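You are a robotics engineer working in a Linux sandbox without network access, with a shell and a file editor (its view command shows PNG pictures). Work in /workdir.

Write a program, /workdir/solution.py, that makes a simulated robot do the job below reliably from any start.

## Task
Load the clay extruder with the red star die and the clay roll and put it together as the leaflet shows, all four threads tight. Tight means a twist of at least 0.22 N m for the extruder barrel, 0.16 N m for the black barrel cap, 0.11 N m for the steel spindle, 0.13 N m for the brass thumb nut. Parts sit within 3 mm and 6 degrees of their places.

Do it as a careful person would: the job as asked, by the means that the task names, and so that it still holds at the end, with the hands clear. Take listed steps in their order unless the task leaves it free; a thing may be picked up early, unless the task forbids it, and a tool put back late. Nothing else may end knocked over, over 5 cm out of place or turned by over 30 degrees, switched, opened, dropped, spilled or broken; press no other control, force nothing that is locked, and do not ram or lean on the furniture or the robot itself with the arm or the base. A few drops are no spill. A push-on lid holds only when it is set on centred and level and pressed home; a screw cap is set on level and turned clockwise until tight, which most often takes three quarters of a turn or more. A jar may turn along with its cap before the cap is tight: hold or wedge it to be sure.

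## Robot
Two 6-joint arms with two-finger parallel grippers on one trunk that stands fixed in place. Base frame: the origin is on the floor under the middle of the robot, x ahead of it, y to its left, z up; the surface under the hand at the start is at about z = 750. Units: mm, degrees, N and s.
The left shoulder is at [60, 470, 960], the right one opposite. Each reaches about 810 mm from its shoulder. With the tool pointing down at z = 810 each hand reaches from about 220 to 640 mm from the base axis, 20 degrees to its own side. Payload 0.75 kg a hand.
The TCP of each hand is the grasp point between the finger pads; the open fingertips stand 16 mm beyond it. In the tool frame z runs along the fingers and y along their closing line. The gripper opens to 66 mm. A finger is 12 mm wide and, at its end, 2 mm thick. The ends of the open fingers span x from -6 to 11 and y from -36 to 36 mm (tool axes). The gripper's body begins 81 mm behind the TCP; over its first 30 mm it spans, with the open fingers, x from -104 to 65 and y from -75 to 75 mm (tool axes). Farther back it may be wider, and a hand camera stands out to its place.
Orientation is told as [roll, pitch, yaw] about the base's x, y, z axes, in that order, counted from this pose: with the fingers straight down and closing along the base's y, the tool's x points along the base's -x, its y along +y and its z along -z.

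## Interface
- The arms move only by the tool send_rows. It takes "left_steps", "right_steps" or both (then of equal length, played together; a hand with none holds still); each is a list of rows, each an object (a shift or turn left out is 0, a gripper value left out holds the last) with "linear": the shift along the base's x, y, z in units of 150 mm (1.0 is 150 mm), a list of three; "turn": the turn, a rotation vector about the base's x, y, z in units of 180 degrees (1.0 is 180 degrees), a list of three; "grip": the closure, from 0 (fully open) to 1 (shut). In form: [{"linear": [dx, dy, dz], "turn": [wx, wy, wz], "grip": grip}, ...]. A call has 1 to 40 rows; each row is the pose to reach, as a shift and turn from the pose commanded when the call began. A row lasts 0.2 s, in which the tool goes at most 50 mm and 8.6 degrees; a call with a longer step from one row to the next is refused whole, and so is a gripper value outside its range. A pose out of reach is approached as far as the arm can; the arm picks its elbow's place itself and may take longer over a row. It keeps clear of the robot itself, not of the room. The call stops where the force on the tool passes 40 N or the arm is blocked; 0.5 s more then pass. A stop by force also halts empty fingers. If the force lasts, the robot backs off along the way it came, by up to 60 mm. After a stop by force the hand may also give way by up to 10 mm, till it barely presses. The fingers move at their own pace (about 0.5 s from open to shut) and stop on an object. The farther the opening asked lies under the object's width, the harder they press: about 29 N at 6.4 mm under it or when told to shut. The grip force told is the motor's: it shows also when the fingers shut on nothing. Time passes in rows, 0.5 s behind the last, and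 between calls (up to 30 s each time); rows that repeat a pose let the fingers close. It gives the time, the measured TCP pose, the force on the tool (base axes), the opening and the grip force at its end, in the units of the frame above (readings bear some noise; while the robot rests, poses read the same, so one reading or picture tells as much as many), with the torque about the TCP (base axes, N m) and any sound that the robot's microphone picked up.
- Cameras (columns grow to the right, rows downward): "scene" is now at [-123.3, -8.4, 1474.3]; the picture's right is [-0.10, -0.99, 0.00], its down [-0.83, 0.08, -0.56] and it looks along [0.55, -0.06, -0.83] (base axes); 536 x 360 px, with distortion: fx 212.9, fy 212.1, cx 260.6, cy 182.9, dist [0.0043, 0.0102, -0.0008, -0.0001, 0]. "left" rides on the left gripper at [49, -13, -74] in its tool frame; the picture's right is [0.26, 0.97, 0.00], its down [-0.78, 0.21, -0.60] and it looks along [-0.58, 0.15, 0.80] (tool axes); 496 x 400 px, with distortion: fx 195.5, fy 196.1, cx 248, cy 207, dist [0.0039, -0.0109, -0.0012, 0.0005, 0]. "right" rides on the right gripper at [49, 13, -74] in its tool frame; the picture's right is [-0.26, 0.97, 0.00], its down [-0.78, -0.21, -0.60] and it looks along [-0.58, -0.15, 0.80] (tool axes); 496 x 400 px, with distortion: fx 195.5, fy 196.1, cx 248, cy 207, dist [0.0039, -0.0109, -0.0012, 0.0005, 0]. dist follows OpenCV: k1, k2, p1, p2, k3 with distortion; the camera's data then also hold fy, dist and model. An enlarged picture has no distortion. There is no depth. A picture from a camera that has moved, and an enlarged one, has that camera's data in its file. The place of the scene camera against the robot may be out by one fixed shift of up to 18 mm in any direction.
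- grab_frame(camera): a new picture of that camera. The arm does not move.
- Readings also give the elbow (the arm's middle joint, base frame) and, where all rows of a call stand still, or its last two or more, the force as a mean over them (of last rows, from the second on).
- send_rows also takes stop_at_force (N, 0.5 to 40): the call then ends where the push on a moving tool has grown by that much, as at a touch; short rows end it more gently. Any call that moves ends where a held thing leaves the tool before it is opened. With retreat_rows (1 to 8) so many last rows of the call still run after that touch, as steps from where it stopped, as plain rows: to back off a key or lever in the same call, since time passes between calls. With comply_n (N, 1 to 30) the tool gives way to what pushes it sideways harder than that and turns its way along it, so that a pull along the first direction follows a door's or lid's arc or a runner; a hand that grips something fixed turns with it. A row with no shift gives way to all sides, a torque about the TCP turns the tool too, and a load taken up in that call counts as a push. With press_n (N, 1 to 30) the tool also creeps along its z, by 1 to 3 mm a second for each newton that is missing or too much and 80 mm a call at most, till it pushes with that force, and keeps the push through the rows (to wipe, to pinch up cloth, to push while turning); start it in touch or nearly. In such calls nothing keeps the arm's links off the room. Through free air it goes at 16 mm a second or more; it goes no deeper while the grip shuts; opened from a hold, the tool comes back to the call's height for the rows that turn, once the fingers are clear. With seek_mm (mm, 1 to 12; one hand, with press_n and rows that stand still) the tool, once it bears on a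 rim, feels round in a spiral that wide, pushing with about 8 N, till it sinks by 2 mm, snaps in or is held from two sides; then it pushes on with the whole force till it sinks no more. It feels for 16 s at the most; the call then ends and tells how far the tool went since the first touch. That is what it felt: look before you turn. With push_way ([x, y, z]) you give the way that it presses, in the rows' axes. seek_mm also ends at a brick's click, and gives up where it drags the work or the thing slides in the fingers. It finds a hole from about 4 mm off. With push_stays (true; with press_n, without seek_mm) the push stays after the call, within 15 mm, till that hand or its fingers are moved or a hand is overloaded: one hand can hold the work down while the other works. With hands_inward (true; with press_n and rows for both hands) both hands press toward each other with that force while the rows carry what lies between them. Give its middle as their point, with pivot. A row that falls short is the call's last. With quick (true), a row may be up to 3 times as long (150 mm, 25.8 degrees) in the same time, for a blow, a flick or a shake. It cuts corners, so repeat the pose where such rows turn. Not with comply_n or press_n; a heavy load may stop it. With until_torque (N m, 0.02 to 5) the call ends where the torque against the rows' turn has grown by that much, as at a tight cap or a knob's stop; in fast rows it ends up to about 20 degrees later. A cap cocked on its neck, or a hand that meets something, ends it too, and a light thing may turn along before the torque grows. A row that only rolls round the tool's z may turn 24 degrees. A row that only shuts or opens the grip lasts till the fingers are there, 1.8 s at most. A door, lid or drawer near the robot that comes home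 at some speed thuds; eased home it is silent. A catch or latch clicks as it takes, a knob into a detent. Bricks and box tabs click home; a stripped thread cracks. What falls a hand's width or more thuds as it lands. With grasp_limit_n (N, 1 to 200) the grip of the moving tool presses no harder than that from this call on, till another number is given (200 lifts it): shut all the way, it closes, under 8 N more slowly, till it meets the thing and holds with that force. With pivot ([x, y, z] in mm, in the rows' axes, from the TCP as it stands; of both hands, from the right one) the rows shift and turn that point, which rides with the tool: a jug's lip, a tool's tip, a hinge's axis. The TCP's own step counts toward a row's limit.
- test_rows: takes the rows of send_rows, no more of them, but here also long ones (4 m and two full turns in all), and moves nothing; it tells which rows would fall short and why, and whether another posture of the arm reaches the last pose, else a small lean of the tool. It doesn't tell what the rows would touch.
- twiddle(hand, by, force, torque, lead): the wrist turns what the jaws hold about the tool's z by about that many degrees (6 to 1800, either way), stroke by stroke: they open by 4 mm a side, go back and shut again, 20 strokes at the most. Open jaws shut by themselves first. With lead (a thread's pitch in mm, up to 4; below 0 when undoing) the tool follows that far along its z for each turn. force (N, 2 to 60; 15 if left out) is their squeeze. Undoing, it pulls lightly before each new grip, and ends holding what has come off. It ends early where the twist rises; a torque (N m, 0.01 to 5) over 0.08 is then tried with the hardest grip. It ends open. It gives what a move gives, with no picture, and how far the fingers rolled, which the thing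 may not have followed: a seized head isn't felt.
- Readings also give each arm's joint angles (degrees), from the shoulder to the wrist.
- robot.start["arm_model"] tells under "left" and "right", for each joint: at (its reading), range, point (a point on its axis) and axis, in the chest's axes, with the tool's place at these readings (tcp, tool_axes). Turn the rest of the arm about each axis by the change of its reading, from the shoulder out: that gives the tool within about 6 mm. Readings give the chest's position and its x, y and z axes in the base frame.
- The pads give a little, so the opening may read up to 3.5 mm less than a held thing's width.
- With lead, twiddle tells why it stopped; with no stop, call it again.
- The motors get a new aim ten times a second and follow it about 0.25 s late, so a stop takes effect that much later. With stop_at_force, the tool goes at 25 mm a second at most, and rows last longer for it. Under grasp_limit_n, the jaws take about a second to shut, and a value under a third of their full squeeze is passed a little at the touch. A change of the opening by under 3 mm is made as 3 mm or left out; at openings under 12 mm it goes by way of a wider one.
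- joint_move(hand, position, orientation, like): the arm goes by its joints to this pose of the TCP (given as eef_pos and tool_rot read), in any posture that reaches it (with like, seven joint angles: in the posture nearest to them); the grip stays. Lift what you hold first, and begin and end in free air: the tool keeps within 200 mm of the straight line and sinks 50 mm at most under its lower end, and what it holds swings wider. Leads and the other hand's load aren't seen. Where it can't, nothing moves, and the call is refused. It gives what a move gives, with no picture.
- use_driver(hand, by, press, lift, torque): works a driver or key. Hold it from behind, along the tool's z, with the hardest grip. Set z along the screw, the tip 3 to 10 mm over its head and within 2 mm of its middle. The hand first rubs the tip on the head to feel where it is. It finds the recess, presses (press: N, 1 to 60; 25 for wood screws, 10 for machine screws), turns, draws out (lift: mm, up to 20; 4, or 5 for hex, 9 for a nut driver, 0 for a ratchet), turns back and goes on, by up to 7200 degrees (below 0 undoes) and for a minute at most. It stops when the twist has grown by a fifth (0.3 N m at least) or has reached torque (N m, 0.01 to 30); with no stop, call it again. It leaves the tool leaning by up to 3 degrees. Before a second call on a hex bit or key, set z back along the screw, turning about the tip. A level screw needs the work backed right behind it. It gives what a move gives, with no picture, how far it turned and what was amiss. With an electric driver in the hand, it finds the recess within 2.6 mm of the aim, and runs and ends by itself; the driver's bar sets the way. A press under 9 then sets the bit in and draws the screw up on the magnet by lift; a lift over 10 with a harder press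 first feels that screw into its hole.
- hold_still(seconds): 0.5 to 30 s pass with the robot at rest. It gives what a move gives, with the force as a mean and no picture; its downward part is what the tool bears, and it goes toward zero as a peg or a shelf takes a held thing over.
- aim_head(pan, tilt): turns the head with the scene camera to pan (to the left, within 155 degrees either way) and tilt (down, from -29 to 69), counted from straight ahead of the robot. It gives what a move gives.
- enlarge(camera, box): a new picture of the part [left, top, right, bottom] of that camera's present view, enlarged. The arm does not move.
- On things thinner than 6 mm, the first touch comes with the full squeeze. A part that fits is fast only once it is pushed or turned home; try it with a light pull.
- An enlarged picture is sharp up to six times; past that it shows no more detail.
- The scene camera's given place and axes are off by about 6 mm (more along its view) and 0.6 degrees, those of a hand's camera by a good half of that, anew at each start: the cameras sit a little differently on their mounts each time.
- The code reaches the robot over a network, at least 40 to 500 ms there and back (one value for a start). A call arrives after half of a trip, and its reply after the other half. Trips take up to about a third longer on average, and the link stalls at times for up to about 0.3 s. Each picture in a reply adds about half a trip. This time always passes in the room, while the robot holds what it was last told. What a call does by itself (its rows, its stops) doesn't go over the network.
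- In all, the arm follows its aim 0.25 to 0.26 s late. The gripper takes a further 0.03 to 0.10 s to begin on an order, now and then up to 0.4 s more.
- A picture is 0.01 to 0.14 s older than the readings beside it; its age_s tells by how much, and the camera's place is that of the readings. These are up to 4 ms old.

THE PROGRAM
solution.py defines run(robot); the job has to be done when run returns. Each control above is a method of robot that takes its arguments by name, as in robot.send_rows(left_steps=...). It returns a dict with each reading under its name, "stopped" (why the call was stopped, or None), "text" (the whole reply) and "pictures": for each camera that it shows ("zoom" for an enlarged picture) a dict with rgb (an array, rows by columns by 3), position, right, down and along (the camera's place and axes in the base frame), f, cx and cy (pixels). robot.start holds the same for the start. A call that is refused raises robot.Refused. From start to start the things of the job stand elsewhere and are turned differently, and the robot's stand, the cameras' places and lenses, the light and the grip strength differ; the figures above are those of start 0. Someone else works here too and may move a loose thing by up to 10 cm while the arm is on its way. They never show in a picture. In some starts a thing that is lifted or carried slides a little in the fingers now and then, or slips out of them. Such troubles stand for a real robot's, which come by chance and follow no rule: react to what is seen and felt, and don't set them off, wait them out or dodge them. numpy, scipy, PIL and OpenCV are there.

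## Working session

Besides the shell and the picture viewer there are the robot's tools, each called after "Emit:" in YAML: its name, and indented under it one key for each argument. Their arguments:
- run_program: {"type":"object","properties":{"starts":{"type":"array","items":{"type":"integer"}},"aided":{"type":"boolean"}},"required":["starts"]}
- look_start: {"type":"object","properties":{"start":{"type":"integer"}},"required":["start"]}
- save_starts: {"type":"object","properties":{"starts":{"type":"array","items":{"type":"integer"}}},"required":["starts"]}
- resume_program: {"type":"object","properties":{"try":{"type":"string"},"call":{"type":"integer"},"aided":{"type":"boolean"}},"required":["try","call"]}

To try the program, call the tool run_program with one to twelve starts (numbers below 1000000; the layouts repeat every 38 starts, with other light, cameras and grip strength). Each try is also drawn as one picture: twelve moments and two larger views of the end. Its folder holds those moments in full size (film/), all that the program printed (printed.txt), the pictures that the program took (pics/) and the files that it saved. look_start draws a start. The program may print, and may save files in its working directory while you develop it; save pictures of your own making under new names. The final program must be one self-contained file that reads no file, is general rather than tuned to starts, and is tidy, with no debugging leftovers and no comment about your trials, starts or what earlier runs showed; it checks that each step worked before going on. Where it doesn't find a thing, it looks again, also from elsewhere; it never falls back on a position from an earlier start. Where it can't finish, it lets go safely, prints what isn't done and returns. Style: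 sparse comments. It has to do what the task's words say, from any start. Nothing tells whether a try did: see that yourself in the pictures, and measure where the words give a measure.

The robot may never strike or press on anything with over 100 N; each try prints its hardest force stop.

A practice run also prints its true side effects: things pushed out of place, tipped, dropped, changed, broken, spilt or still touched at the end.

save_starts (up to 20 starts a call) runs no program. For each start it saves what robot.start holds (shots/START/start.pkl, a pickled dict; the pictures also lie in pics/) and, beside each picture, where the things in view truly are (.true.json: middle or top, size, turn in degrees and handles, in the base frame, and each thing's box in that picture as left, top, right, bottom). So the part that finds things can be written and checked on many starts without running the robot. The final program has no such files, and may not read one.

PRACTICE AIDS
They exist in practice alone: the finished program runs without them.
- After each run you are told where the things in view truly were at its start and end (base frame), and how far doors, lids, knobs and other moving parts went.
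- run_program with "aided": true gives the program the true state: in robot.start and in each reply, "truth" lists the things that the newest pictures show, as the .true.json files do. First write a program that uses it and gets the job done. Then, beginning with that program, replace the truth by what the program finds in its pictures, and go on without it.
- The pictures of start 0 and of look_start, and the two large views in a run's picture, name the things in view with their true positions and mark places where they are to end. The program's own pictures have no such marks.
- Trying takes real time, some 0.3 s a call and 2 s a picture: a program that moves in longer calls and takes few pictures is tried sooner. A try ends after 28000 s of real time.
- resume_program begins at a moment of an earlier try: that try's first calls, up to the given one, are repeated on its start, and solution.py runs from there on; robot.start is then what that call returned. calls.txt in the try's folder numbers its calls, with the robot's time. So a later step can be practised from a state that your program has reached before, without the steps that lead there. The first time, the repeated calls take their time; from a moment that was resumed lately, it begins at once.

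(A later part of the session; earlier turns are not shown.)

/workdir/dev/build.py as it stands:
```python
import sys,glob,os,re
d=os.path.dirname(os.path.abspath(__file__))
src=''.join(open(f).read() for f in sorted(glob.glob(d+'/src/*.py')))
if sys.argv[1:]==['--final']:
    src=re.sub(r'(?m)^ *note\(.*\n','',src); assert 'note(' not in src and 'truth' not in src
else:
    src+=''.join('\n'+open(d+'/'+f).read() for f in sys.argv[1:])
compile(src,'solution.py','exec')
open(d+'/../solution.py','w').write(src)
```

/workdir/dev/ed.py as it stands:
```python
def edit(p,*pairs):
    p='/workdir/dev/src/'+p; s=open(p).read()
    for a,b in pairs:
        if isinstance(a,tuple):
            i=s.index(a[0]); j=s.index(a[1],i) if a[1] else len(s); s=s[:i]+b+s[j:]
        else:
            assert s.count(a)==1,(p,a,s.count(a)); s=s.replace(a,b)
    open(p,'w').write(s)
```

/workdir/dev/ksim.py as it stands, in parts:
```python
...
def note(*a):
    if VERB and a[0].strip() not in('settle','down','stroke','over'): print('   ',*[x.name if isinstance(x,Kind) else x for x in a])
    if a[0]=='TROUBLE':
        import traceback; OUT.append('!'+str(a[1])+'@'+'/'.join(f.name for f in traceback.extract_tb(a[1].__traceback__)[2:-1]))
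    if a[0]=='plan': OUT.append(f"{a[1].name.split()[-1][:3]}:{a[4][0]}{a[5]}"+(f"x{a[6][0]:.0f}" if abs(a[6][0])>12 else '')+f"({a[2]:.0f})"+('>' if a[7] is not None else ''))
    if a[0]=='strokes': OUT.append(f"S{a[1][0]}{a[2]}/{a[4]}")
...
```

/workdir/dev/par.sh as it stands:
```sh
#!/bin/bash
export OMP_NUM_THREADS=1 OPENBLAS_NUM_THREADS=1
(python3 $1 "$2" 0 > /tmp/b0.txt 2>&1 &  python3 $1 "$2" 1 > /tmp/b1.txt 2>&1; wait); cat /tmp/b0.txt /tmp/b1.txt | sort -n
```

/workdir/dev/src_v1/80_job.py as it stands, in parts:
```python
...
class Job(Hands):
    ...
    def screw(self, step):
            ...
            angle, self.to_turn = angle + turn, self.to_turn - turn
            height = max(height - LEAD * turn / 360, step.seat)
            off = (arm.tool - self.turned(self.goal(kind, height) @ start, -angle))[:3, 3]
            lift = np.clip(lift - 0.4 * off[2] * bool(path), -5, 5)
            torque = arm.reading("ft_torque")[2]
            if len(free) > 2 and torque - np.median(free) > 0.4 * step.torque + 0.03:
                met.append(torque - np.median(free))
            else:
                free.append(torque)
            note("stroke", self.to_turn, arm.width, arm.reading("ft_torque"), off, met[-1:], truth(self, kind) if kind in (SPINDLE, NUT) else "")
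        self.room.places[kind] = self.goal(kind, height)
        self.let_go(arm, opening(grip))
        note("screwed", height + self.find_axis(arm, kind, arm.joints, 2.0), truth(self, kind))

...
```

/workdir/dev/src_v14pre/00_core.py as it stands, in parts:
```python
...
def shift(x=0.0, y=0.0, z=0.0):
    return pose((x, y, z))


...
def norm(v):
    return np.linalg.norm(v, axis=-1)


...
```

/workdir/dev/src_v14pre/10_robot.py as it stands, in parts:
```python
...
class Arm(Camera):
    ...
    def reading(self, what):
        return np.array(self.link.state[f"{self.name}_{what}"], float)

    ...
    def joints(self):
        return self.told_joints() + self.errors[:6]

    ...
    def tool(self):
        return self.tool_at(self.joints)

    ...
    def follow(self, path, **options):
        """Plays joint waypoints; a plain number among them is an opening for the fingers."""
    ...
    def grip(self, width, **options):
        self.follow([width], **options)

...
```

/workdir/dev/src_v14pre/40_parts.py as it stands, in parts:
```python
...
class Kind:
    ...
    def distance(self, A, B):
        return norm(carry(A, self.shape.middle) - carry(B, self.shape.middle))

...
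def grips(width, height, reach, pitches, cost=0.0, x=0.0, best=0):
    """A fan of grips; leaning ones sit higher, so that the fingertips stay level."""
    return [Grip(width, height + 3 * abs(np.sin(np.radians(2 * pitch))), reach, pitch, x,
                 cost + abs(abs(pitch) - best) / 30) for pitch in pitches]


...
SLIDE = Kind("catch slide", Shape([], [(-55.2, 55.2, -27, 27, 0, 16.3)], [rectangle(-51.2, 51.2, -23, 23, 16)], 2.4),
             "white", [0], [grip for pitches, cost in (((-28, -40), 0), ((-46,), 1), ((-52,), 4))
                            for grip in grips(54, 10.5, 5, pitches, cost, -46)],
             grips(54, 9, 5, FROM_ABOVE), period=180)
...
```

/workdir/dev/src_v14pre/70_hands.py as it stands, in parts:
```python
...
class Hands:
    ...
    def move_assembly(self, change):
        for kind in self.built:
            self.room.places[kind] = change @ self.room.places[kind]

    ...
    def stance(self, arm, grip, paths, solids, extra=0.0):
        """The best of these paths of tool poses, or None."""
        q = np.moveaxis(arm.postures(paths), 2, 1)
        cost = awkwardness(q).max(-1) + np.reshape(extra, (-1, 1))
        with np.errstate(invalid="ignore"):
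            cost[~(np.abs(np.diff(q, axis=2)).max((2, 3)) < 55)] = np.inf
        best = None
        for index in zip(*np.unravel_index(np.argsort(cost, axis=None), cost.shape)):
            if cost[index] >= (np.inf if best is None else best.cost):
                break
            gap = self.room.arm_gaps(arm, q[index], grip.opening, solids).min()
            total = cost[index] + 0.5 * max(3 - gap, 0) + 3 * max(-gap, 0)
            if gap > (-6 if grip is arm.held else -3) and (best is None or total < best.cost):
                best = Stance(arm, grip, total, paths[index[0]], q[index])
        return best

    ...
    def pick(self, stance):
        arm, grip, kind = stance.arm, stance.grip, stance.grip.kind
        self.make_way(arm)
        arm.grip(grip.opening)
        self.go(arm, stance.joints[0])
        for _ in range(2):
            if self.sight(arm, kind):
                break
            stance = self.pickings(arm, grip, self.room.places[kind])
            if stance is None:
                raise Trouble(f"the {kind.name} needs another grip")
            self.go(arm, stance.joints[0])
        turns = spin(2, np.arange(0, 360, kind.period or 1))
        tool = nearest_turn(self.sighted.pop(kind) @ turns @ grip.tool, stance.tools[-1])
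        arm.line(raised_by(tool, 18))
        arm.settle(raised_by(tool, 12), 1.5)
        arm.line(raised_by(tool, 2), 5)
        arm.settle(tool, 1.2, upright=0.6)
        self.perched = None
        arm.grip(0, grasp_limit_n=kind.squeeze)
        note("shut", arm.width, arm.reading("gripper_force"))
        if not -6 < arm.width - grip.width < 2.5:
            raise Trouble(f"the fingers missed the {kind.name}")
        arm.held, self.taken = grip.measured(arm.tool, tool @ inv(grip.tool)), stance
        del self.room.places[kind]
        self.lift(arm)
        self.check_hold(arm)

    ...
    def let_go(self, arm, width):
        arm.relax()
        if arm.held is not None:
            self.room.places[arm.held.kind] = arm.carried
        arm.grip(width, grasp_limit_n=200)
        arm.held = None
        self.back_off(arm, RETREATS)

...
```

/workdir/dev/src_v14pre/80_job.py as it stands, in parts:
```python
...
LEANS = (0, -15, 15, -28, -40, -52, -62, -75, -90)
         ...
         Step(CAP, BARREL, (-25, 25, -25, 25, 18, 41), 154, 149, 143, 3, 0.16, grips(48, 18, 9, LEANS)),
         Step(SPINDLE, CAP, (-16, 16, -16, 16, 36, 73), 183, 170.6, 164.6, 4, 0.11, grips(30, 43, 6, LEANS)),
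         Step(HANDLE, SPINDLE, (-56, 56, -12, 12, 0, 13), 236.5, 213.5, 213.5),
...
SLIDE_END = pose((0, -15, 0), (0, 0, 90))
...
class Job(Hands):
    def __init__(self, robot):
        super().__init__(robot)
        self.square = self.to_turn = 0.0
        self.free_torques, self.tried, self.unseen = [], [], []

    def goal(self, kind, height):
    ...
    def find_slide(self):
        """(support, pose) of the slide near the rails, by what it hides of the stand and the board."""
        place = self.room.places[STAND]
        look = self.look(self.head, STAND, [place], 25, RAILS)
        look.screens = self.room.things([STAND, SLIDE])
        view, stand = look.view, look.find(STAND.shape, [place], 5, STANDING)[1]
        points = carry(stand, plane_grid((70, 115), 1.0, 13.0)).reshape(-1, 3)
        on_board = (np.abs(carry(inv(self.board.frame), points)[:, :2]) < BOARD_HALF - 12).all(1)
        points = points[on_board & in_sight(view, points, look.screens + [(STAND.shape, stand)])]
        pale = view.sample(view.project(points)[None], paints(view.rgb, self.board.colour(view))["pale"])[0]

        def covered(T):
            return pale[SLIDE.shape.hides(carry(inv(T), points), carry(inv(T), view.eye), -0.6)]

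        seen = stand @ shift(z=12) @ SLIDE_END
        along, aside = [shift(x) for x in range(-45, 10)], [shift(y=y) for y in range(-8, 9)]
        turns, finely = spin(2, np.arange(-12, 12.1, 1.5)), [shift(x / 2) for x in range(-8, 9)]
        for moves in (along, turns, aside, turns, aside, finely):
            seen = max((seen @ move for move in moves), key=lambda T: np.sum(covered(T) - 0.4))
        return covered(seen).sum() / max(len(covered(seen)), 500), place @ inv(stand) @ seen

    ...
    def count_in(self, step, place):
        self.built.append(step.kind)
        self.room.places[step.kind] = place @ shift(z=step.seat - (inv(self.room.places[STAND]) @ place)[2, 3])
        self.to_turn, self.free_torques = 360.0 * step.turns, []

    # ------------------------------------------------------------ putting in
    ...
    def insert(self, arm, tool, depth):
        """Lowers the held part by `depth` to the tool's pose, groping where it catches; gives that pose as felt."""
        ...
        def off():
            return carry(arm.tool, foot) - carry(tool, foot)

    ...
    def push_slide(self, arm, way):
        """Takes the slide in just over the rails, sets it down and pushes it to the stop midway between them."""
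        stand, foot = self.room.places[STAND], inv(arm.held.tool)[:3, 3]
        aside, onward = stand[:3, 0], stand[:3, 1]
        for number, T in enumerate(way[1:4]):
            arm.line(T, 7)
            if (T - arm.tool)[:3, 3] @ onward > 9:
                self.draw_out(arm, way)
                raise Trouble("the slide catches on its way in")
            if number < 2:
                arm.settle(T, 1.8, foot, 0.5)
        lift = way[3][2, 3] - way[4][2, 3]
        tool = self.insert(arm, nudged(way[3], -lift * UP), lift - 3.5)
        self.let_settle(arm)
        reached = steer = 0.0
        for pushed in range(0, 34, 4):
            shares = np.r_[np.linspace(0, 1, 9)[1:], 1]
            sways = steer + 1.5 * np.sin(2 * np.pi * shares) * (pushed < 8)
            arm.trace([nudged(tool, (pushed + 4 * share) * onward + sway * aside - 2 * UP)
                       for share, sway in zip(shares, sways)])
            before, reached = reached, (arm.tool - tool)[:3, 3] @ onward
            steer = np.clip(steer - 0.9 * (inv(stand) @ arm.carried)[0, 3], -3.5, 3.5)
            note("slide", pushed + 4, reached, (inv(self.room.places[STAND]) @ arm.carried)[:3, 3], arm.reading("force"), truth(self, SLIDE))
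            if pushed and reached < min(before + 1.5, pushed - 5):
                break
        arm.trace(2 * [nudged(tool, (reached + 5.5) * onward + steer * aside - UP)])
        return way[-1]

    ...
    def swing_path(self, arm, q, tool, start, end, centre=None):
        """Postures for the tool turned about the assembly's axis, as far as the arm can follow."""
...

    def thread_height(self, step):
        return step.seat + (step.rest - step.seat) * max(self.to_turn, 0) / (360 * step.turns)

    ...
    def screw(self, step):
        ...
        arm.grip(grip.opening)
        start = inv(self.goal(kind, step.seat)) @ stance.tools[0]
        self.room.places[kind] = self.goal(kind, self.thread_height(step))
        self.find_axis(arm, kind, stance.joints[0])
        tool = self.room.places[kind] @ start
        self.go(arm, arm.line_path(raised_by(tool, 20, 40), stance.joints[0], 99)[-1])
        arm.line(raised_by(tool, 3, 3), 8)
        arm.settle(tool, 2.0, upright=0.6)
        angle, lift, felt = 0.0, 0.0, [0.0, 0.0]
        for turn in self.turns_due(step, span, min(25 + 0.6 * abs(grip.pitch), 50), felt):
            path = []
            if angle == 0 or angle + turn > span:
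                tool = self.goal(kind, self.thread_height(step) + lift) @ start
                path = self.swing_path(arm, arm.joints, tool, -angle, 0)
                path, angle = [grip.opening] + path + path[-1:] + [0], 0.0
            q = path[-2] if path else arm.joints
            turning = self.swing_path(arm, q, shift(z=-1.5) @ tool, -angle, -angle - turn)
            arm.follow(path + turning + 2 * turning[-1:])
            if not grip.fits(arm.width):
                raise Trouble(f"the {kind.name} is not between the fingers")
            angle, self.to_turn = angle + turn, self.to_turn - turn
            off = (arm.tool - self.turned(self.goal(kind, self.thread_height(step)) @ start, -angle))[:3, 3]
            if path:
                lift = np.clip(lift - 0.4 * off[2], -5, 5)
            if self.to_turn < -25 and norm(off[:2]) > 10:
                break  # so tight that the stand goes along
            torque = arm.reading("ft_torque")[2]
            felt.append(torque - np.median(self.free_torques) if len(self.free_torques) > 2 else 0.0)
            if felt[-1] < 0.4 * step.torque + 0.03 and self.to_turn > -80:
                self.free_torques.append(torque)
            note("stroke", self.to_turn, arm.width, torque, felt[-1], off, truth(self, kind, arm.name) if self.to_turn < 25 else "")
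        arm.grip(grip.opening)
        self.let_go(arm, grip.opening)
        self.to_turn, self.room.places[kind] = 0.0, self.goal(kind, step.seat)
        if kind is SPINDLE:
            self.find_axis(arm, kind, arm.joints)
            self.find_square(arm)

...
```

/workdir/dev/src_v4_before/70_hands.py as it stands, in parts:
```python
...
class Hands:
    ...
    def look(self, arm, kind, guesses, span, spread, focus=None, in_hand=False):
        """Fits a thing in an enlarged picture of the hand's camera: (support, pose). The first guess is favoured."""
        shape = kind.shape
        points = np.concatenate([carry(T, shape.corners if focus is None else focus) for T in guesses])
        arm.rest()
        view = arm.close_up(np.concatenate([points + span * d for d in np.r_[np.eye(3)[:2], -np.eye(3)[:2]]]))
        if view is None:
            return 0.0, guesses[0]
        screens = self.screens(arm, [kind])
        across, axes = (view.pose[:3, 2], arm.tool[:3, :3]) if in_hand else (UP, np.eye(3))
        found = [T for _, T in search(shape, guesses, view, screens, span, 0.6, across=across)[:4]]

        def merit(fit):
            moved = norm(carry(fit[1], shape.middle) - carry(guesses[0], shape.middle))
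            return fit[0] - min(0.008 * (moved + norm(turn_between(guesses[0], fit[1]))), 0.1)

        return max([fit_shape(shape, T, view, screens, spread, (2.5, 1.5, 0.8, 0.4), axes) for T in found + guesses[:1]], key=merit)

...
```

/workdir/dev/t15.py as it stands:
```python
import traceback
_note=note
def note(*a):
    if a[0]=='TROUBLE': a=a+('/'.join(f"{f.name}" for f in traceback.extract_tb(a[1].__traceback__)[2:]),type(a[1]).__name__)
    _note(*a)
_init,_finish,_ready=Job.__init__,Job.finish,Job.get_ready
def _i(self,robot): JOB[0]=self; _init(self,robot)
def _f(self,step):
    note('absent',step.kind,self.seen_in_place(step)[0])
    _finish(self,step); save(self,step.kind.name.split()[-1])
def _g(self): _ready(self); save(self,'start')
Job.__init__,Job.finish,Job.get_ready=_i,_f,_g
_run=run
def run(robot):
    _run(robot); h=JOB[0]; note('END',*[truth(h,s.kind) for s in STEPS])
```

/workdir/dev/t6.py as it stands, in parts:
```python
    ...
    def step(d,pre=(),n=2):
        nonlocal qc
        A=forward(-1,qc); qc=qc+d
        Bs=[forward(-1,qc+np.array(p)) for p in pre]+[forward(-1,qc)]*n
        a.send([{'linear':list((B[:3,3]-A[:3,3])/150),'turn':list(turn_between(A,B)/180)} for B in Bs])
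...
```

```bash
cd /workdir/dev; cat > /tmp/e1.py <<'E'
import sys; sys.path.insert(0,'/workdir/dev')
from ed import edit
edit('80_job.py',
("""        seen = stand @ shift(z=12) @ SLIDE_END
""","""        def merit(T):
            \"\"\"What the picture leaves open goes by where the slide was pushed to.\"\"\"
            return np.sum(covered(T) - 0.4) - 4 * min(SLIDE.distance(T, home), 10)

        seen = home = stand @ shift(z=12) @ SLIDE_END
"""),
("key=lambda T: np.sum(covered(T) - 0.4))","key=merit)"),
("""            if pushed and reached < min(before + 1.5, pushed - 5):
""","""            if pushed and reached < before + 1.5 and (reached < pushed - 5 or norm(arm.reading("force")) > 24):
"""),
("grips(30, 43, 6, LEANS)","grips(30, 43, 8, LEANS)"),
("        self.free_torques, self.tried, self.unseen = [], [], []\n","        self.tried, self.unseen = [], []\n"),
("        self.to_turn, self.free_torques = 360.0 * step.turns, []\n","        self.to_turn = 360.0 * step.turns\n"),
("""    def thread_height(self, step):
""","""    def idle_torques(self, arm, tool):
        \"\"\"What the arm's own friction reads as, in short strokes with the fingers open.\"\"\"
        torques = []
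        for start, end in itertools.pairwise((0, -8, -16, -24, 0)):
            path = self.swing_path(arm, arm.joints, tool, start, end)
            arm.follow(path + 2 * path[-1:])
            torques.append(arm.reading("ft_torque")[2])
        return torques[:-1]

    def thread_height(self, step):
"""),
("""        angle, lift, felt = 0.0, 0.0, [0.0, 0.0]
""","""        note("idle", self.idle_torques(arm, tool))
        free = [] if self.to_turn > 20 else self.idle_torques(arm, tool)
        angle, lift, felt = 0.0, 0.0, [0.0, 0.0]
"""),
("""            if self.to_turn < -25 and norm(off[:2]) > 10:
""","""            if turn > 40 and self.to_turn > 0:  # fingers that grip short of the axis push the stand on
                closing = arm.tool[:3, 1]
                self.move_assembly(shift(*max(off @ closing - 2, 0) * closing[:2]))
            if self.to_turn < -25 and norm(off[:2]) > 10:
"""),
("torque - np.median(self.free_torques) if len(self.free_torques) > 2 else 0.0","torque - np.median(free) if len(free) > 2 else 0.0"),
("                self.free_torques.append(torque)\n","                free.append(torque)\n"),
("""        arm.grip(grip.opening)
        self.let_go(arm, grip.opening)
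""","""        note("free", np.median(free))
        arm.grip(grip.opening)
        self.let_go(arm, grip.opening)
"""))
edit('70_hands.py',
("""            cost[~(np.abs(np.diff(q, axis=2)).max((2, 3)) < 55)] = np.inf
""","""            cost += 1.2 * (np.abs(q[:, :, 0, 3] - arm.joints[3]) > 120)
            cost[~(np.abs(np.diff(q, axis=2)).max((2, 3)) < 55)] = np.inf
"""))
E
python3 /tmp/e1.py; python3 --version; grep -n "free_torques" src/*; grep -n "pairwise" src/*; grep -n -B2 -A22 "def retrying" src/00_core.py; head -20 src/00_core.py
```

```text
Python 3.13.15
src/80_job.py:425:        for start, end in itertools.pairwise((0, -8, -16, -24, 0)):
22-
23-
24:def retrying(action, arguments):
25-    """Calls the action with one argument after the other till it works."""
26-    for argument in arguments:
27-        try:
28-            return action(argument)
29-        except (Trouble, ValueError, LookupError, cv2.error) as trouble:
30-            note("TROUBLE", trouble)
31-            print(f"Setback: {trouble}.")
32-            last = trouble
33-    raise Trouble(last)
34-
35-
36-def first(pair):
37-    return pair[0]
38-
39-
40-# ---------------------------------------------------------------- geometry
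41-
42-def pose(at=(0, 0, 0), turn=(0, 0, 0)):
43-    T = np.eye(4)
44-    T[:3, :3] = cv2.Rodrigues(np.radians(np.array(turn, float)))[0]
45-    T[:3, 3] = at
46-    return T
"""Loads and assembles the clay extruder. Lengths are in mm, angles in degrees."""
import contextlib
import copy
import functools
import itertools

import cv2
import numpy as np
from scipy.ndimage import gaussian_filter1d
from scipy.optimize import least_squares
from scipy.sparse.csgraph import dijkstra
from scipy.spatial import ConvexHull
from scipy.spatial.transform import Rotation

TABLE_Z, BOARD_Z = 750.0, 760.0
BOARD_HALF = np.array([160.0, 400.0])
UP = np.array([0.0, 0.0, 1.0])


class Trouble(Exception):
```

```bash
cd /workdir/dev; python3 build.py hooks.py dev.py t15.py; awk 'length>120' src/*.py | grep -v "note(" ; (Q=1 ./par.sh ksim.py "[7,8]" 2>&1 | tail -12); rm -f s[01]??.pkl v[01]??_survey.jpg
```

```text
7 (477,-37,y77) sw63 13s
8 (550,80,y-90) sw69 16s
```

Emit:
run_program:
  starts: [97,98,99,100,101,102,103,104,105,159,153,168]
  aided: true

```text
start 97: the program ran to its end; ended at 1525 s after 889 calls; force stops 0; side effects: none; picture: runs/056_start97/film.png
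truly, at the start (base frame, mm): extruder stand middle [517.0, -26.0, 797.0], turned -179.0 degrees; red star die middle [623.0, 218.0, 760.0], turned -62.0 degrees; red clay roll middle [473.0, 294.0, 788.0], turned -3.0 degrees; brass piston middle [548.0, 243.0, 772.0], turned 124.0 degrees; orange handle bar middle [551.0, -186.0, 766.0], turned 108.0 degrees; white catch slide middle [397.0, -241.0, 768.0], turned -178.0 degrees; extruder barrel middle [561.0, 117.0, 783.0], turned 20.0 degrees; black barrel cap middle [486.0, -305.0, 780.0], turned -68.0 degrees; steel spindle middle [622.0, -283.0, 765.0], turned 118.0 degrees; brass thumb nut middle [553.0, -377.0, 766.0], turned 171.0 degrees; extruder ware board middle [447.0, -36.0, 763.0], turned -90.0 degrees; blue round die middle [354.0, 125.0, 769.0], turned -90.0 degrees; extruder leaflet middle [712.0, -38.0, 883.0], turned -90.0 degrees
truly, at the end (base frame, mm): extruder stand middle [520.0, -24.0, 797.0], turned -180.0 degrees; red star die middle [520.0, -24.0, 835.0], turned -124.0 degrees; red clay roll middle [521.0, -24.0, 872.0], turned 86.0 degrees; brass piston middle [520.0, -25.0, 912.0], turned -173.0 degrees; orange handle bar middle [520.0, -24.0, 979.0], turned 85.0 degrees; white catch slide middle [521.0, -10.0, 780.0], turned -179.0 degrees; extruder barrel middle [520.0, -24.0, 868.0], turned -166.0 degrees; black barrel cap middle [520.0, -24.0, 923.0], turned -173.0 degrees; steel spindle middle [520.0, -24.0, 960.0], turned 175.0 degrees; brass thumb nut middle [520.0, -24.0, 991.0], turned 105.0 degrees; yellow square die middle [356.0, 276.0, 769.0], turned -90.0 degrees; blue round die middle [354.0, 126.0, 769.0], turned -90.0 degrees
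Setback: the spindle is not where it was.
The extruder is loaded and put together.

start 98: the program ran to its end; ended at 1312 s after 889 calls; force stops 0; side effects: none; picture: runs/056_start98/film.png
truly, at the start (base frame, mm): extruder stand middle [486.0, -23.0, 797.0], turned -19.0 degrees; red star die middle [444.0, 401.0, 769.0], turned 7.0 degrees; red clay roll middle [435.0, 148.0, 788.0], turned 135.0 degrees; brass piston middle [307.0, 190.0, 772.0], turned 7.0 degrees; orange handle bar middle [330.0, -74.0, 766.0], turned -112.0 degrees; white catch slide middle [332.0, 84.0, 768.0], turned -1.0 degrees; extruder barrel middle [518.0, 330.0, 783.0], turned 127.0 degrees; black barrel cap middle [582.0, -258.0, 780.0], turned -171.0 degrees; steel spindle middle [498.0, -212.0, 775.0], turned 151.0 degrees; brass thumb nut middle [413.0, -174.0, 766.0], turned -140.0 degrees; blue round die middle [335.0, 244.0, 769.0], turned -91.0 degrees; extruder ware board middle [427.0, 83.0, 763.0], turned -91.0 degrees; yellow square die middle [337.0, 394.0, 769.0], turned -91.0 degrees; extruder leaflet middle [732.0, 74.0, 883.0], turned -93.0 degrees
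truly, at the end (base frame, mm): extruder stand middle [490.0, -18.0, 797.0], turned -19.0 degrees; orange handle bar middle [490.0, -18.0, 979.0], turned -117.0 degrees; white catch slide middle [486.0, -32.0, 780.0], turned -20.0 degrees; extruder barrel middle [490.0, -18.0, 868.0], turned 140.0 degrees; black barrel cap middle [490.0, -18.0, 923.0], turned 158.0 degrees; steel spindle middle [490.0, -18.0, 960.0], turned -122.0 degrees; brass thumb nut middle [490.0, -18.0, 991.0], turned 107.0 degrees; yellow square die middle [338.0, 395.0, 769.0], turned -91.0 degrees; blue round die middle [336.0, 245.0, 769.0], turned -91.0 degrees
Setback: the thumb nut is not between the fingers.
The extruder is loaded and put together.

start 99: the program ran to its end; ended at 1252 s after 861 calls; force stops 0; side effects: none; picture: runs/056_start99/film.png
truly, at the start (base frame, mm): extruder stand middle [510.0, -82.0, 797.0], turned 88.0 degrees; red star die middle [288.0, 176.0, 769.0], turned -98.0 degrees; red clay roll middle [548.0, 162.0, 788.0], turned -10.0 degrees; brass piston middle [397.0, 193.0, 772.0], turned -164.0 degrees; orange handle bar middle [302.0, -29.0, 766.0], turned -123.0 degrees; white catch slide middle [413.0, -398.0, 768.0], turned 89.0 degrees; extruder barrel middle [424.0, 65.0, 783.0], turned -151.0 degrees; black barrel cap middle [558.0, -391.0, 780.0], turned 18.0 degrees; steel spindle middle [387.0, -283.0, 775.0], turned -42.0 degrees; brass thumb nut middle [290.0, -170.0, 766.0], turned -33.0 degrees; blue round die middle [345.0, 90.0, 769.0], turned -90.0 degrees; yellow square die middle [345.0, 240.0, 769.0], turned -90.0 degrees; extruder ware board middle [440.0, -70.0, 763.0], turned -90.0 degrees
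truly, at the end (base frame, mm): extruder stand middle [509.0, -82.0, 797.0], turned 88.0 degrees; red clay roll middle [508.0, -83.0, 872.0], turned 47.0 degrees; brass piston middle [509.0, -83.0, 912.0], turned 177.0 degrees; orange handle bar middle [509.0, -82.0, 979.0], turned -127.0 degrees; white catch slide middle [523.0, -84.0, 780.0], turned 88.0 degrees; extruder barrel middle [509.0, -82.0, 868.0], turned -179.0 degrees; black barrel cap middle [509.0, -82.0, 923.0], turned 37.0 degrees; steel spindle middle [509.0, -82.0, 960.0], turned -129.0 degrees; brass thumb nut middle [509.0, -82.0, 991.0], turned 80.0 degrees; yellow square die middle [345.0, 240.0, 769.0], turned -90.0 degrees
Setback: the catch slide is not where it was.
The extruder is loaded and put together.

start 100: the program ran to its end; ended at 1761 s after 928 calls; force stops 0; side effects: none; picture: runs/056_start100/film.png
truly, at the start (base frame, mm): extruder stand middle [553.0, -48.0, 797.0], turned -90.0 degrees; red star die middle [586.0, 235.0, 769.0], turned -131.0 degrees; red clay roll middle [603.0, 116.0, 788.0], turned 31.0 degrees; brass piston middle [516.0, 295.0, 772.0], turned -13.0 degrees; orange handle bar middle [339.0, -148.0, 766.0], turned -127.0 degrees; white catch slide middle [402.0, 49.0, 768.0], turned -173.0 degrees; extruder barrel middle [330.0, 167.0, 778.0], turned 110.0 degrees; black barrel cap middle [613.0, -362.0, 780.0], turned -135.0 degrees; steel spindle middle [491.0, -318.0, 775.0], turned 20.0 degrees; brass thumb nut middle [527.0, -232.0, 766.0], turned -7.0 degrees; blue round die middle [396.0, 139.0, 769.0], turned -91.0 degrees; extruder ware board middle [490.0, -20.0, 763.0], turned -90.0 degrees; yellow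 square die middle [395.0, 290.0, 769.0], turned -90.0 degrees
truly, at the end (base frame, mm): extruder stand middle [554.0, -47.0, 797.0], turned -91.0 degrees; red star die middle [554.0, -47.0, 835.0], turned -74.0 degrees; red clay roll middle [554.0, -48.0, 872.0], turned -32.0 degrees; brass piston middle [554.0, -47.0, 912.0], turned -33.0 degrees; orange handle bar middle [554.0, -47.0, 979.0], turned 32.0 degrees; white catch slide middle [539.0, -45.0, 780.0], turned 90.0 degrees; extruder barrel middle [554.0, -47.0, 868.0], turned 111.0 degrees; black barrel cap middle [554.0, -47.0, 923.0], turned -46.0 degrees; steel spindle middle [554.0, -47.0, 960.0], turned -151.0 degrees; brass thumb nut middle [554.0, -47.0, 991.0], turned 97.0 degrees; yellow square die middle [395.0, 291.0, 769.0], turned -90.0 degrees; blue round die middle [397.0, 140.0, 769.0], turned -91.0 degrees
Setback: the fingers missed the red star die.
Setback: the right arm: stopped in row 6 (right hand): the held thing left the tool; the commanded pose is now the measured one.
The extruder is loaded and put together.

start 101: the program ran to its end; ended at 1284 s after 864 calls; force stops 0; side effects: none; picture: runs/056_start101/film.png
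truly, at the start (base frame, mm): extruder stand middle [550.0, 30.0, 797.0], turned -90.0 degrees; red star die middle [610.0, 259.0, 769.0], turned -25.0 degrees; red clay roll middle [609.0, -89.0, 788.0], turned -24.0 degrees; brass piston middle [320.0, 151.0, 767.0], turned -40.0 degrees; orange handle bar middle [507.0, -256.0, 766.0], turned -155.0 degrees; white catch slide middle [548.0, 163.0, 768.0], turned -101.0 degrees; extruder barrel middle [428.0, 123.0, 783.0], turned -4.0 degrees; black barrel cap middle [646.0, -254.0, 780.0], turned 174.0 degrees; steel spindle middle [337.0, -68.0, 775.0], turned -171.0 degrees; brass thumb nut middle [337.0, 96.0, 766.0], turned 37.0 degrees; blue round die middle [395.0, 190.0, 769.0], turned -90.0 degrees; extruder ware board middle [490.0, 30.0, 763.0], turned -90.0 degrees; yellow square die middle [395.0, 340.0, 769.0], turned -90.0 degrees
truly, at the end (base frame, mm): extruder stand middle [560.0, 25.0, 797.0], turned -91.0 degrees; orange handle bar middle [560.0, 25.0, 979.0], turned -124.0 degrees; white catch slide middle [545.0, 25.0, 780.0], turned -92.0 degrees; extruder barrel middle [560.0, 25.0, 868.0], turned 154.0 degrees; black barrel cap middle [560.0, 25.0, 923.0], turned 157.0 degrees; steel spindle middle [560.0, 25.0, 960.0], turned -128.0 degrees; brass thumb nut middle [560.0, 25.0, 991.0], turned 54.0 degrees; yellow square die middle [397.0, 338.0, 769.0], turned -90.0 degrees; blue round die middle [397.0, 188.0, 769.0], turned -90.0 degrees
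The extruder is loaded and put together.

start 102: the program ran to its end; ended at 1648 s after 862 calls; force stops 1, the hardest at 40 N; side effects: none; picture: runs/056_start102/film.png
truly, at the start (base frame, mm): extruder stand middle [500.0, 30.0, 797.0], turned -90.0 degrees; red star die middle [452.0, 147.0, 769.0], turned 158.0 degrees; red clay roll middle [477.0, 331.0, 788.0], turned 173.0 degrees; brass piston middle [281.0, 151.0, 772.0], turned -81.0 degrees; orange handle bar middle [378.0, -217.0, 766.0], turned -155.0 degrees; white catch slide middle [351.0, 269.0, 768.0], turned -96.0 degrees; extruder barrel middle [459.0, 233.0, 783.0], turned 172.0 degrees; black barrel cap middle [502.0, -116.0, 780.0], turned 102.0 degrees; steel spindle middle [567.0, -326.0, 775.0], turned -170.0 degrees; brass thumb nut middle [263.0, -155.0, 756.0], turned 178.0 degrees; blue round die middle [345.0, 190.0, 769.0], turned -90.0 degrees; yellow square die middle [345.0, 340.0, 769.0], turned -90.0 degrees; extruder ware board middle [440.0, 30.0, 763.0], turned -90.0 degrees; extruder leaflet middle [712.0, -24.0, 883.0], turned -89.0 degrees
truly, at the end (base frame, mm): extruder stand middle [470.0, 42.0, 797.0], turned -71.0 degrees; orange handle bar middle [470.0, 42.0, 979.0], turned -133.0 degrees; white catch slide middle [455.0, 38.0, 780.0], turned 108.0 degrees; extruder barrel middle [470.0, 42.0, 868.0], turned 162.0 degrees; black barrel cap middle [470.0, 42.0, 923.0], turned 67.0 degrees; steel spindle middle [470.0, 42.0, 960.0], turned -129.0 degrees; brass thumb nut middle [470.0, 42.0, 991.0], turned 54.0 degrees; yellow square die middle [346.0, 339.0, 769.0], turned -90.0 degrees; blue round die middle [345.0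, 189.0, 769.0], turned -90.0 degrees
Setback: the right arm: stopped (right hand): the force on the tool passed its limit at 40 N (the readings are from after the stop); the commanded pose is now the measured one.
The extruder is loaded and put together.

start 103: the program ran to its end; ended at 1586 s after 948 calls; force stops 0; side effects: none; picture: runs/056_start103/film.png
truly, at the start (base frame, mm): extruder stand middle [559.0, 0.0, 797.0], turned 89.0 degrees; red star die middle [364.0, 227.0, 769.0], turned -1.0 degrees; red clay roll middle [566.0, 258.0, 788.0], turned -162.0 degrees; brass piston middle [505.0, 329.0, 772.0], turned -150.0 degrees; orange handle bar middle [314.0, -149.0, 760.0], turned 90.0 degrees; white catch slide middle [348.0, 5.0, 768.0], turned 85.0 degrees; extruder barrel middle [402.0, -108.0, 783.0], turned 5.0 degrees; black barrel cap middle [532.0, -128.0, 780.0], turned -54.0 degrees; steel spindle middle [644.0, -301.0, 775.0], turned 14.0 degrees; brass thumb nut middle [329.0, -242.0, 766.0], turned 92.0 degrees; blue round die middle [389.0, 174.0, 769.0], turned -90.0 degrees; extruder ware board middle [485.0, 14.0, 763.0], turned -90.0 degrees; yellow square die middle [389.0, 324.0, 769.0], turned -90.0 degrees
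truly, at the end (base frame, mm): extruder stand middle [560.0, -5.0, 797.0], turned 87.0 degrees; orange handle bar middle [560.0, -5.0, 979.0], turned 86.0 degrees; white catch slide middle [575.0, -4.0, 780.0], turned 88.0 degrees; extruder barrel middle [560.0, -5.0, 868.0], turned -120.0 degrees; black barrel cap middle [560.0, -5.0, 923.0], turned -117.0 degrees; steel spindle middle [560.0, -5.0, 960.0], turned -94.0 degrees; brass thumb nut middle [560.0, -5.0, 991.0], turned 77.0 degrees; yellow square die middle [390.0, 323.0, 769.0], turned -90.0 degrees; blue round die middle [390.0, 173.0, 769.0], turned -90.0 degrees
The extruder is loaded and put together.

start 104: the program ran to its end; ended at 1292 s after 867 calls; force stops 0; side effects: none; picture: runs/056_start104/film.png
truly, at the start (base frame, mm): extruder stand middle [550.0, -20.0, 797.0], turned -90.0 degrees; red star die middle [616.0, 159.0, 769.0], turned -50.0 degrees; red clay roll middle [374.0, 84.0, 788.0], turned 84.0 degrees; brass piston middle [415.0, 229.0, 772.0], turned -5.0 degrees; orange handle bar middle [496.0, -317.0, 766.0], turned 146.0 degrees; white catch slide middle [354.0, -52.0, 768.0], turned 44.0 degrees; extruder barrel middle [546.0, 134.0, 783.0], turned -11.0 degrees; black barrel cap middle [667.0, -349.0, 776.0], turned -110.0 degrees; steel spindle middle [345.0, -257.0, 775.0], turned 16.0 degrees; brass thumb nut middle [595.0, -344.0, 766.0], turned 179.0 degrees; blue round die middle [395.0, 140.0, 769.0], turned -90.0 degrees; yellow square die middle [395.0, 290.0, 769.0], turned -90.0 degrees; extruder ware board middle [490.0, -20.0, 763.0], turned -90.0 degrees
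truly, at the end (base frame, mm): extruder stand middle [556.0, -17.0, 797.0], turned -90.0 degrees; red star die middle [557.0, -18.0, 835.0], turned -16.0 degrees; red clay roll middle [557.0, -17.0, 872.0], turned 20.0 degrees; brass piston middle [557.0, -18.0, 912.0], turned -140.0 degrees; orange handle bar middle [556.0, -17.0, 979.0], turned -150.0 degrees; white catch slide middle [541.0, -17.0, 780.0], turned -89.0 degrees; extruder barrel middle [556.0, -17.0, 868.0], turned 145.0 degrees; black barrel cap middle [556.0, -17.0, 923.0], turned -98.0 degrees; steel spindle middle [556.0, -17.0, 960.0], turned -152.0 degrees; brass thumb nut middle [556.0, -17.0, 991.0], turned 122.0 degrees; yellow square die middle [396.0, 291.0, 769.0], turned -90.0 degrees; blue round die middle [396.0, 141.0, 769.0], turned -90.0 degrees
The extruder is loaded and put together.

start 105: the program ran to its end; ended at 1291 s after 825 calls; force stops 0; side effects: none; picture: runs/056_start105/film.png
truly, at the start (base frame, mm): extruder stand middle [500.0, 80.0, 797.0], turned -90.0 degrees; red star die middle [429.0, 343.0, 769.0], turned 73.0 degrees; red clay roll middle [540.0, 362.0, 788.0], turned -11.0 degrees; brass piston middle [462.0, 423.0, 772.0], turned -2.0 degrees; orange handle bar middle [300.0, -116.0, 766.0], turned 50.0 degrees; white catch slide middle [366.0, 21.0, 768.0], turned 18.0 degrees; extruder barrel middle [499.0, 240.0, 783.0], turned 94.0 degrees; black barrel cap middle [625.0, -219.0, 770.0], turned -39.0 degrees; steel spindle middle [429.0, -76.0, 775.0], turned 68.0 degrees; brass thumb nut middle [355.0, 172.0, 766.0], turned 170.0 degrees; blue round die middle [345.0, 240.0, 769.0], turned -90.0 degrees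; yellow square die middle [345.0, 390.0, 769.0], turned -90.0 degrees; extruder ware board middle [440.0, 80.0, 763.0], turned -90.0 degrees; extruder leaflet middle [737.0, 126.0, 883.0], turned -96.0 degrees
truly, at the end (base frame, mm): extruder stand middle [500.0, 81.0, 797.0], turned -90.0 degrees; orange handle bar middle [500.0, 81.0, 979.0], turned 94.0 degrees; white catch slide middle [485.0, 80.0, 780.0], turned 89.0 degrees; extruder barrel middle [500.0, 81.0, 868.0], turned 150.0 degrees; black barrel cap middle [500.0, 81.0, 923.0], turned -64.0 degrees; steel spindle middle [500.0, 81.0, 960.0], turned -173.0 degrees; brass thumb nut middle [500.0, 81.0, 991.0], turned 15.0 degrees; yellow square die middle [345.0, 390.0, 769.0], turned -90.0 degrees; blue round die middle [345.0, 240.0, 769.0], turned -90.0 degrees
The extruder is loaded and put together.

start 159: the program ran to its end; ended at 1976 s after 1345 calls; force stops 0; side effects: none; picture: runs/056_start159/film.png
truly, at the start (base frame, mm): extruder stand middle [477.0, -37.0, 797.0], turned 77.0 degrees; red star die middle [397.0, 293.0, 769.0], turned -37.0 degrees; red clay roll middle [557.0, 253.0, 788.0], turned -156.0 degrees; brass piston middle [315.0, 140.0, 772.0], turned 31.0 degrees; orange handle bar middle [303.0, -239.0, 766.0], turned -104.0 degrees; white catch slide middle [467.0, 196.0, 768.0], turned 94.0 degrees; extruder barrel middle [408.0, 380.0, 783.0], turned 118.0 degrees; black barrel cap middle [553.0, -291.0, 780.0], turned 174.0 degrees; steel spindle middle [537.0, -173.0, 775.0], turned 115.0 degrees; brass thumb nut middle [387.0, -188.0, 766.0], turned -34.0 degrees; blue round die middle [335.0, 196.0, 769.0], turned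 -89.0 degrees; extruder ware board middle [432.0, 37.0, 763.0], turned -89.0 degrees; yellow square die middle [333.0, 346.0, 769.0], turned -89.0 degrees; extruder leaflet middle [731.0, 47.0, 883.0], turned -96.0 degrees
truly, at the end (base frame, mm): extruder stand middle [474.0, -36.0, 797.0], turned 79.0 degrees; red star die middle [474.0, -36.0, 835.0], turned 157.0 degrees; red clay roll middle [473.0, -36.0, 872.0], turned -101.0 degrees; orange handle bar middle [474.0, -36.0, 979.0], turned 63.0 degrees; white catch slide middle [401.0, -17.0, 782.0], turned -107.0 degrees; extruder barrel middle [474.0, -36.0, 868.0], turned 81.0 degrees; black barrel cap middle [474.0, -36.0, 923.0], turned -154.0 degrees; steel spindle middle [474.0, -36.0, 960.0], turned -121.0 degrees; brass thumb nut middle [474.0, -36.0, 991.0], turned -166.0 degrees; yellow square die middle [343.0, 336.0, 769.0], turned -88.0 degrees; blue round die middle [352.0, 195.0, 769.0], turned -88.0 degrees
Setback: the fingers missed the piston.
Setback: the catch slide is not seated.
Setback: the fingers missed the catch slide.
Setback: the catch slide is not seated.
Setback: the catch slide is not seated.
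Setback: the catch slide is not seated.
Setback: the catch slide is not seated.
Setback: the catch slide is not where it was.
Setback: the catch slide is not seated.
Setback: the catch slide is not where it was.
Stopped, because the catch slide is not where it was. Not done: catch slide.

start 153: the program ran to its end; ended at 1593 s after 884 calls; force stops 0; side effects: none; picture: runs/056_start153/film.png
truly, at the start (base frame, mm): extruder stand middle [550.0, -20.0, 797.0], turned -90.0 degrees; red star die middle [319.0, 232.0, 760.0], turned 125.0 degrees; red clay roll middle [408.0, 84.0, 788.0], turned -77.0 degrees; brass piston middle [580.0, 257.0, 772.0], turned 107.0 degrees; orange handle bar middle [521.0, -329.0, 766.0], turned -85.0 degrees; white catch slide middle [576.0, 136.0, 768.0], turned 50.0 degrees; extruder barrel middle [470.0, 309.0, 783.0], turned -14.0 degrees; black barrel cap middle [499.0, -164.0, 780.0], turned 7.0 degrees; steel spindle middle [604.0, -314.0, 775.0], turned 105.0 degrees; brass thumb nut middle [336.0, -131.0, 766.0], turned 54.0 degrees; extruder ware board middle [490.0, -20.0, 763.0], turned -90.0 degrees; blue round die middle [395.0, 140.0, 769.0], turned -90.0 degrees; yellow square die middle [395.0, 290.0, 769.0], turned -90.0 degrees
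truly, at the end (base frame, mm): extruder stand middle [553.0, -19.0, 797.0], turned -90.0 degrees; red clay roll middle [554.0, -20.0, 872.0], turned -50.0 degrees; brass piston middle [554.0, -19.0, 912.0], turned 155.0 degrees; orange handle bar middle [553.0, -19.0, 979.0], turned 179.0 degrees; white catch slide middle [538.0, -18.0, 780.0], turned 89.0 degrees; extruder barrel middle [553.0, -19.0, 868.0], turned 111.0 degrees; black barrel cap middle [553.0, -19.0, 923.0], turned -71.0 degrees; brass thumb nut middle [553.0, -19.0, 991.0], turned 178.0 degrees; yellow square die middle [396.0, 290.0, 769.0], turned -90.0 degrees; blue round die middle [396.0, 140.0, 769.0], turned -90.0 degrees
The extruder is loaded and put together.

start 168: the program ran to its end; ended at 1508 s after 961 calls; force stops 0; side effects: none; picture: runs/056_start168/film.png
truly, at the start (base frame, mm): extruder stand middle [600.0, 30.0, 797.0], turned -90.0 degrees; red star die middle [366.0, 251.0, 760.0], turned 138.0 degrees; red clay roll middle [501.0, 336.0, 788.0], turned 102.0 degrees; brass piston middle [649.0, 194.0, 772.0], turned -16.0 degrees; orange handle bar middle [412.0, -206.0, 766.0], turned 163.0 degrees; white catch slide middle [460.0, 84.0, 768.0], turned -22.0 degrees; extruder barrel middle [610.0, 253.0, 783.0], turned -90.0 degrees; black barrel cap middle [514.0, -106.0, 780.0], turned -69.0 degrees; steel spindle middle [726.0, -267.0, 765.0], turned 105.0 degrees; brass thumb nut middle [368.0, -2.0, 762.0], turned -91.0 degrees; blue round die middle [445.0, 190.0, 769.0], turned -90.0 degrees; yellow square die middle [445.0, 340.0, 769.0], turned -90.0 degrees; extruder ware board middle [540.0, 30.0, 763.0], turned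 -90.0 degrees
truly, at the end (base frame, mm): extruder stand middle [593.0, 23.0, 797.0], turned -97.0 degrees; orange handle bar middle [593.0, 22.0, 979.0], turned -107.0 degrees; white catch slide middle [578.0, 25.0, 780.0], turned 82.0 degrees; extruder barrel middle [593.0, 23.0, 868.0], turned 91.0 degrees; black barrel cap middle [593.0, 23.0, 923.0], turned -56.0 degrees; steel spindle middle [593.0, 23.0, 960.0], turned 162.0 degrees; brass thumb nut middle [593.0, 23.0, 991.0], turned 22.0 degrees; yellow square die middle [446.0, 339.0, 769.0], turned -90.0 degrees; blue round die middle [446.0, 189.0, 769.0], turned -90.0 degrees
Setback: the spindle is not where it should be.
The extruder is loaded and put together.
```

```bash
cd /workdir/runs; awk '/SAVED nut/{f=1} f' 056_start159/log.txt | grep -v settle | cut -c1-170 | head -75
```

```text
780|1248 SAVED nut
781|1248 look v85 stand 0.85 [ 0.  0. -0.] [ 0.3 -0.1  0. ]
781|1248 absent catch slide 0.029732421
survey sta0.88 die1.23 die1.19 sli0.98
789|1248 plan catch slide 44.4 36.14 left 0 [-0.  0. 20.] [307.17 -11.02 780.  ]
793|1263 look v87 catch slide 1.0 [0.  0.2 2.2] [-0.2  2.5 -0.2]
800|1272 shut 53.0 20.4
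801|1275 lift 3.14
804|1277 look v88 catch slide 1.0 [ 0.2 -0.2  0. ] [ 1.2 -0.3  0.3]
808|1282 look v89 catch slide 1.0 [ 0.1  0.2 -0. ] [ 0.4 -0.7  0.4]
survey sta0.88 die1.23 sli1.22 die1.19
822|1293 plan catch slide 38.62 36.14 right -52 [-53.46   0.    21.74] None
826|1302 look v91 stand 0.76 [-0.   0.   0.2] [ 0.9 -1.3 -0. ]
826|1302 stop 0.8085003
831|1310 look v92 catch slide 0.92 [-0.1  2.6 -0.1] [ 1.6  0.4 -1. ]
834|1315 shut 53.2 21.0
835|1317 lift 0.67
838|1319 look v93 catch slide 0.7 [0.2 0.1 0.3] [-0.   0.9  0.4]
840|1321 look v94 catch slide 0.76 wide [ 1.3 -5.4 -9.7]
840|1321 placing 13.26 [ 76.01  51.25  72.79 -57.03  69.51 117.37]
849|1331 look v95 catch slide 0.71 [-0.  -0.  -0.1] [-0.4  0.2 -0. ]
851|1333 look v96 catch slide 0.68 wide [-1.1  0.1  0.2]
851|1333 short 0.0
860|1346 over [-3.38  2.79 12.95] [0.16 0.26 0.49]
861|1347 down 0 [ 0.54 -0.98  6.5 ] [-0.1  -0.12  0.05] [ -6.9 -10.9   4.3]
862|1349 down 0 [ 0.79 -0.85  0.44] [-0.2  -0.   -0.01] [-4.4 -8.3  4.1]
866|1355 slide 4 -1.41 [ -1.33 -23.46  12.73] [-2.8 -4.8  3.6] T(21,-6) z12-28 yaw-104 tilt0
868|1358 slide 8 0.83 [ -1.65 -21.26  12.64] [ -5.2 -11.8   4.2] T(19,-6) z12-29 yaw-104 tilt0
870|1361 slide 12 1.95 [ -1.38 -20.22  12.82] [ 7.6 12.6 -7.3] T(18,-5) z12-29 yaw-104 tilt0
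872|1362 rest [ 5.09 -0.1   0.82] 0.43 T(18,-4) z12-29 yaw-104 tilt0
survey sta0.88 die1.23 die1.19
887|1374 look v98 stand 0.84 [ 0. -0. -0.] [ 0.4 -0.   0.1]
888|1374 inspect catch slide 0.89502114 [-3.  0.  0.] -0.0 T(18,-4) z12-28 yaw-104 tilt0
888|1374 TROUBLE the catch slide is not seated inspect Trouble
survey sta0.87 die1.23 die1.19 sta0.88 die1.23 die1.19
904|1374 plan catch slide 40.95 36.68 left -52 [-53.46   0.    21.74] None
907|1392 look v101 stand 0.88 [ 0.   0.1 -0. ] [-0.1 -0.4  0.3]
911|1396 look v102 catch slide 0.98 [-0.1  0.1 -0. ] [-4.1  1.3  0.3]
917|1408 shut 58.6 20.8
917|1408 TROUBLE the fingers missed the catch slide fetch/pick Trouble
survey sta0.89 die1.23 die1.19
930|1416 look v104 stand 0.83 [ 0.1 -0.  -0. ] [-0.1  0.1 -0. ]
930|1416 in place? catch slide 0.917315
survey sta0.92 die1.23 die1.19
939|1416 look v106 stand 0.83 [ 0.1 -0.  -0. ] [-0.1  0.1 -0. ]
940|1416 inspect catch slide 0.91665417 [-6.5  -0.01 -0.  ] -1.5 T(19,-3) z12-28 yaw-104 tilt0
940|1416 TROUBLE the catch slide is not seated inspect Trouble
survey sta0.89 die1.23 die1.19 sta0.89 die1.23 die1.19
956|1416 plan catch slide 41.14 37.13 right -52 [-53.46   0.    21.74] None
960|1448 look v109 stand 0.84 [0.  0.  0.2] [ 0.5 -1.4 -0.3]
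964|1452 look v110 catch slide 0.88 [-0.1 -0.3  1.6] [ 3.1 -0.1 -0.4]
977|1468 shut 53.0 20.8
978|1471 lift 1.32
981|1474 look v111 catch slide 0.81 [-0.8 -3.6  1.8] [-1.6  0.8  3.4]
984|1477 look v112 catch slide 0.72 [ 1.3  3.3 -0.2] [-2.1 -0.8 -2.3]
986|1479 look v113 catch slide 0.69 wide [ 2.3 -0.7 -1.8]
986|1479 slip? 7.65 6.68
986|1479 placing 22.0 [ 76.21  51.95  73.32 -60.42  70.12 119.19]
990|1483 look v114 catch slide 0.76 [1.8 9.  0.2] [-3.2  0.8 -7.5]
992|1485 look v115 catch slide 0.81 wide [-1.1  1.1  1.7]
995|1489 look v116 catch slide 0.69 [-0.1 -0.7 -0.2] [0.2 0.8 1.7]
997|1491 look v117 catch slide 0.77 wide [ 0.5 -0.3  0.6]
997|1491 slip? 17.18 1.2
997|1491 short 0.0
1005|1504 over [-11.7    7.49  10.63] [0.68 0.69 0.87]
1006|1506 down 0 [-7.05  7.39  4.7 ] [ 0.26 -0.07  1.26] [-11.3 -12.4   7.5]
1007|1507 down 0 [-5.83  8.41  4.55] [ 0.8  -0.37  0.77] [-9.7 -6.8  8.3]
1008|1511 down 1 [-5.86 10.46  4.36] [ 0.72 -0.14  1.21] [ 1.1 15.8 -5.2]
1009|1516 down 2 [-5.84  8.82  4.26] [ 0.63 -0.34  1.23] [ 3.2 16.7 -5.2]
1010|1521 down 3 [-4.96 10.75  3.94] [ 0.42 -0.18  1.21] [ 3.7 16.7 -6.5]
1014|1526 slide 4 6.94 [  6.57 -15.18  15.85] [ -9.5 -11.3   8.2] T(22,5) z12-34 yaw-104 tilt7
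1016|1529 slide 8 6.44 [  1.25 -15.74  15.8 ] [-5.  -5.   6.1] T(21,-1) z12-34 yaw-104 tilt6
1018|1532 slide 12 6.87 [ -2.27 -15.4   15.9 ] [ 2.3  5.  -0.3] T(20,-4) z12-33 yaw-105 tilt6
1020|1535 slide 16 7.07 [ -2.25 -15.13  15.7 ] [ 6.7 13.1 -0.3] T(20,-4) z12-33 yaw-105 tilt6
1022|1538 slide 20 9.62 [ -2.82 -12.62  15.49] [ 3.5  4.4 -1.7] T(17,-4) z12-33 yaw-105 tilt6
```

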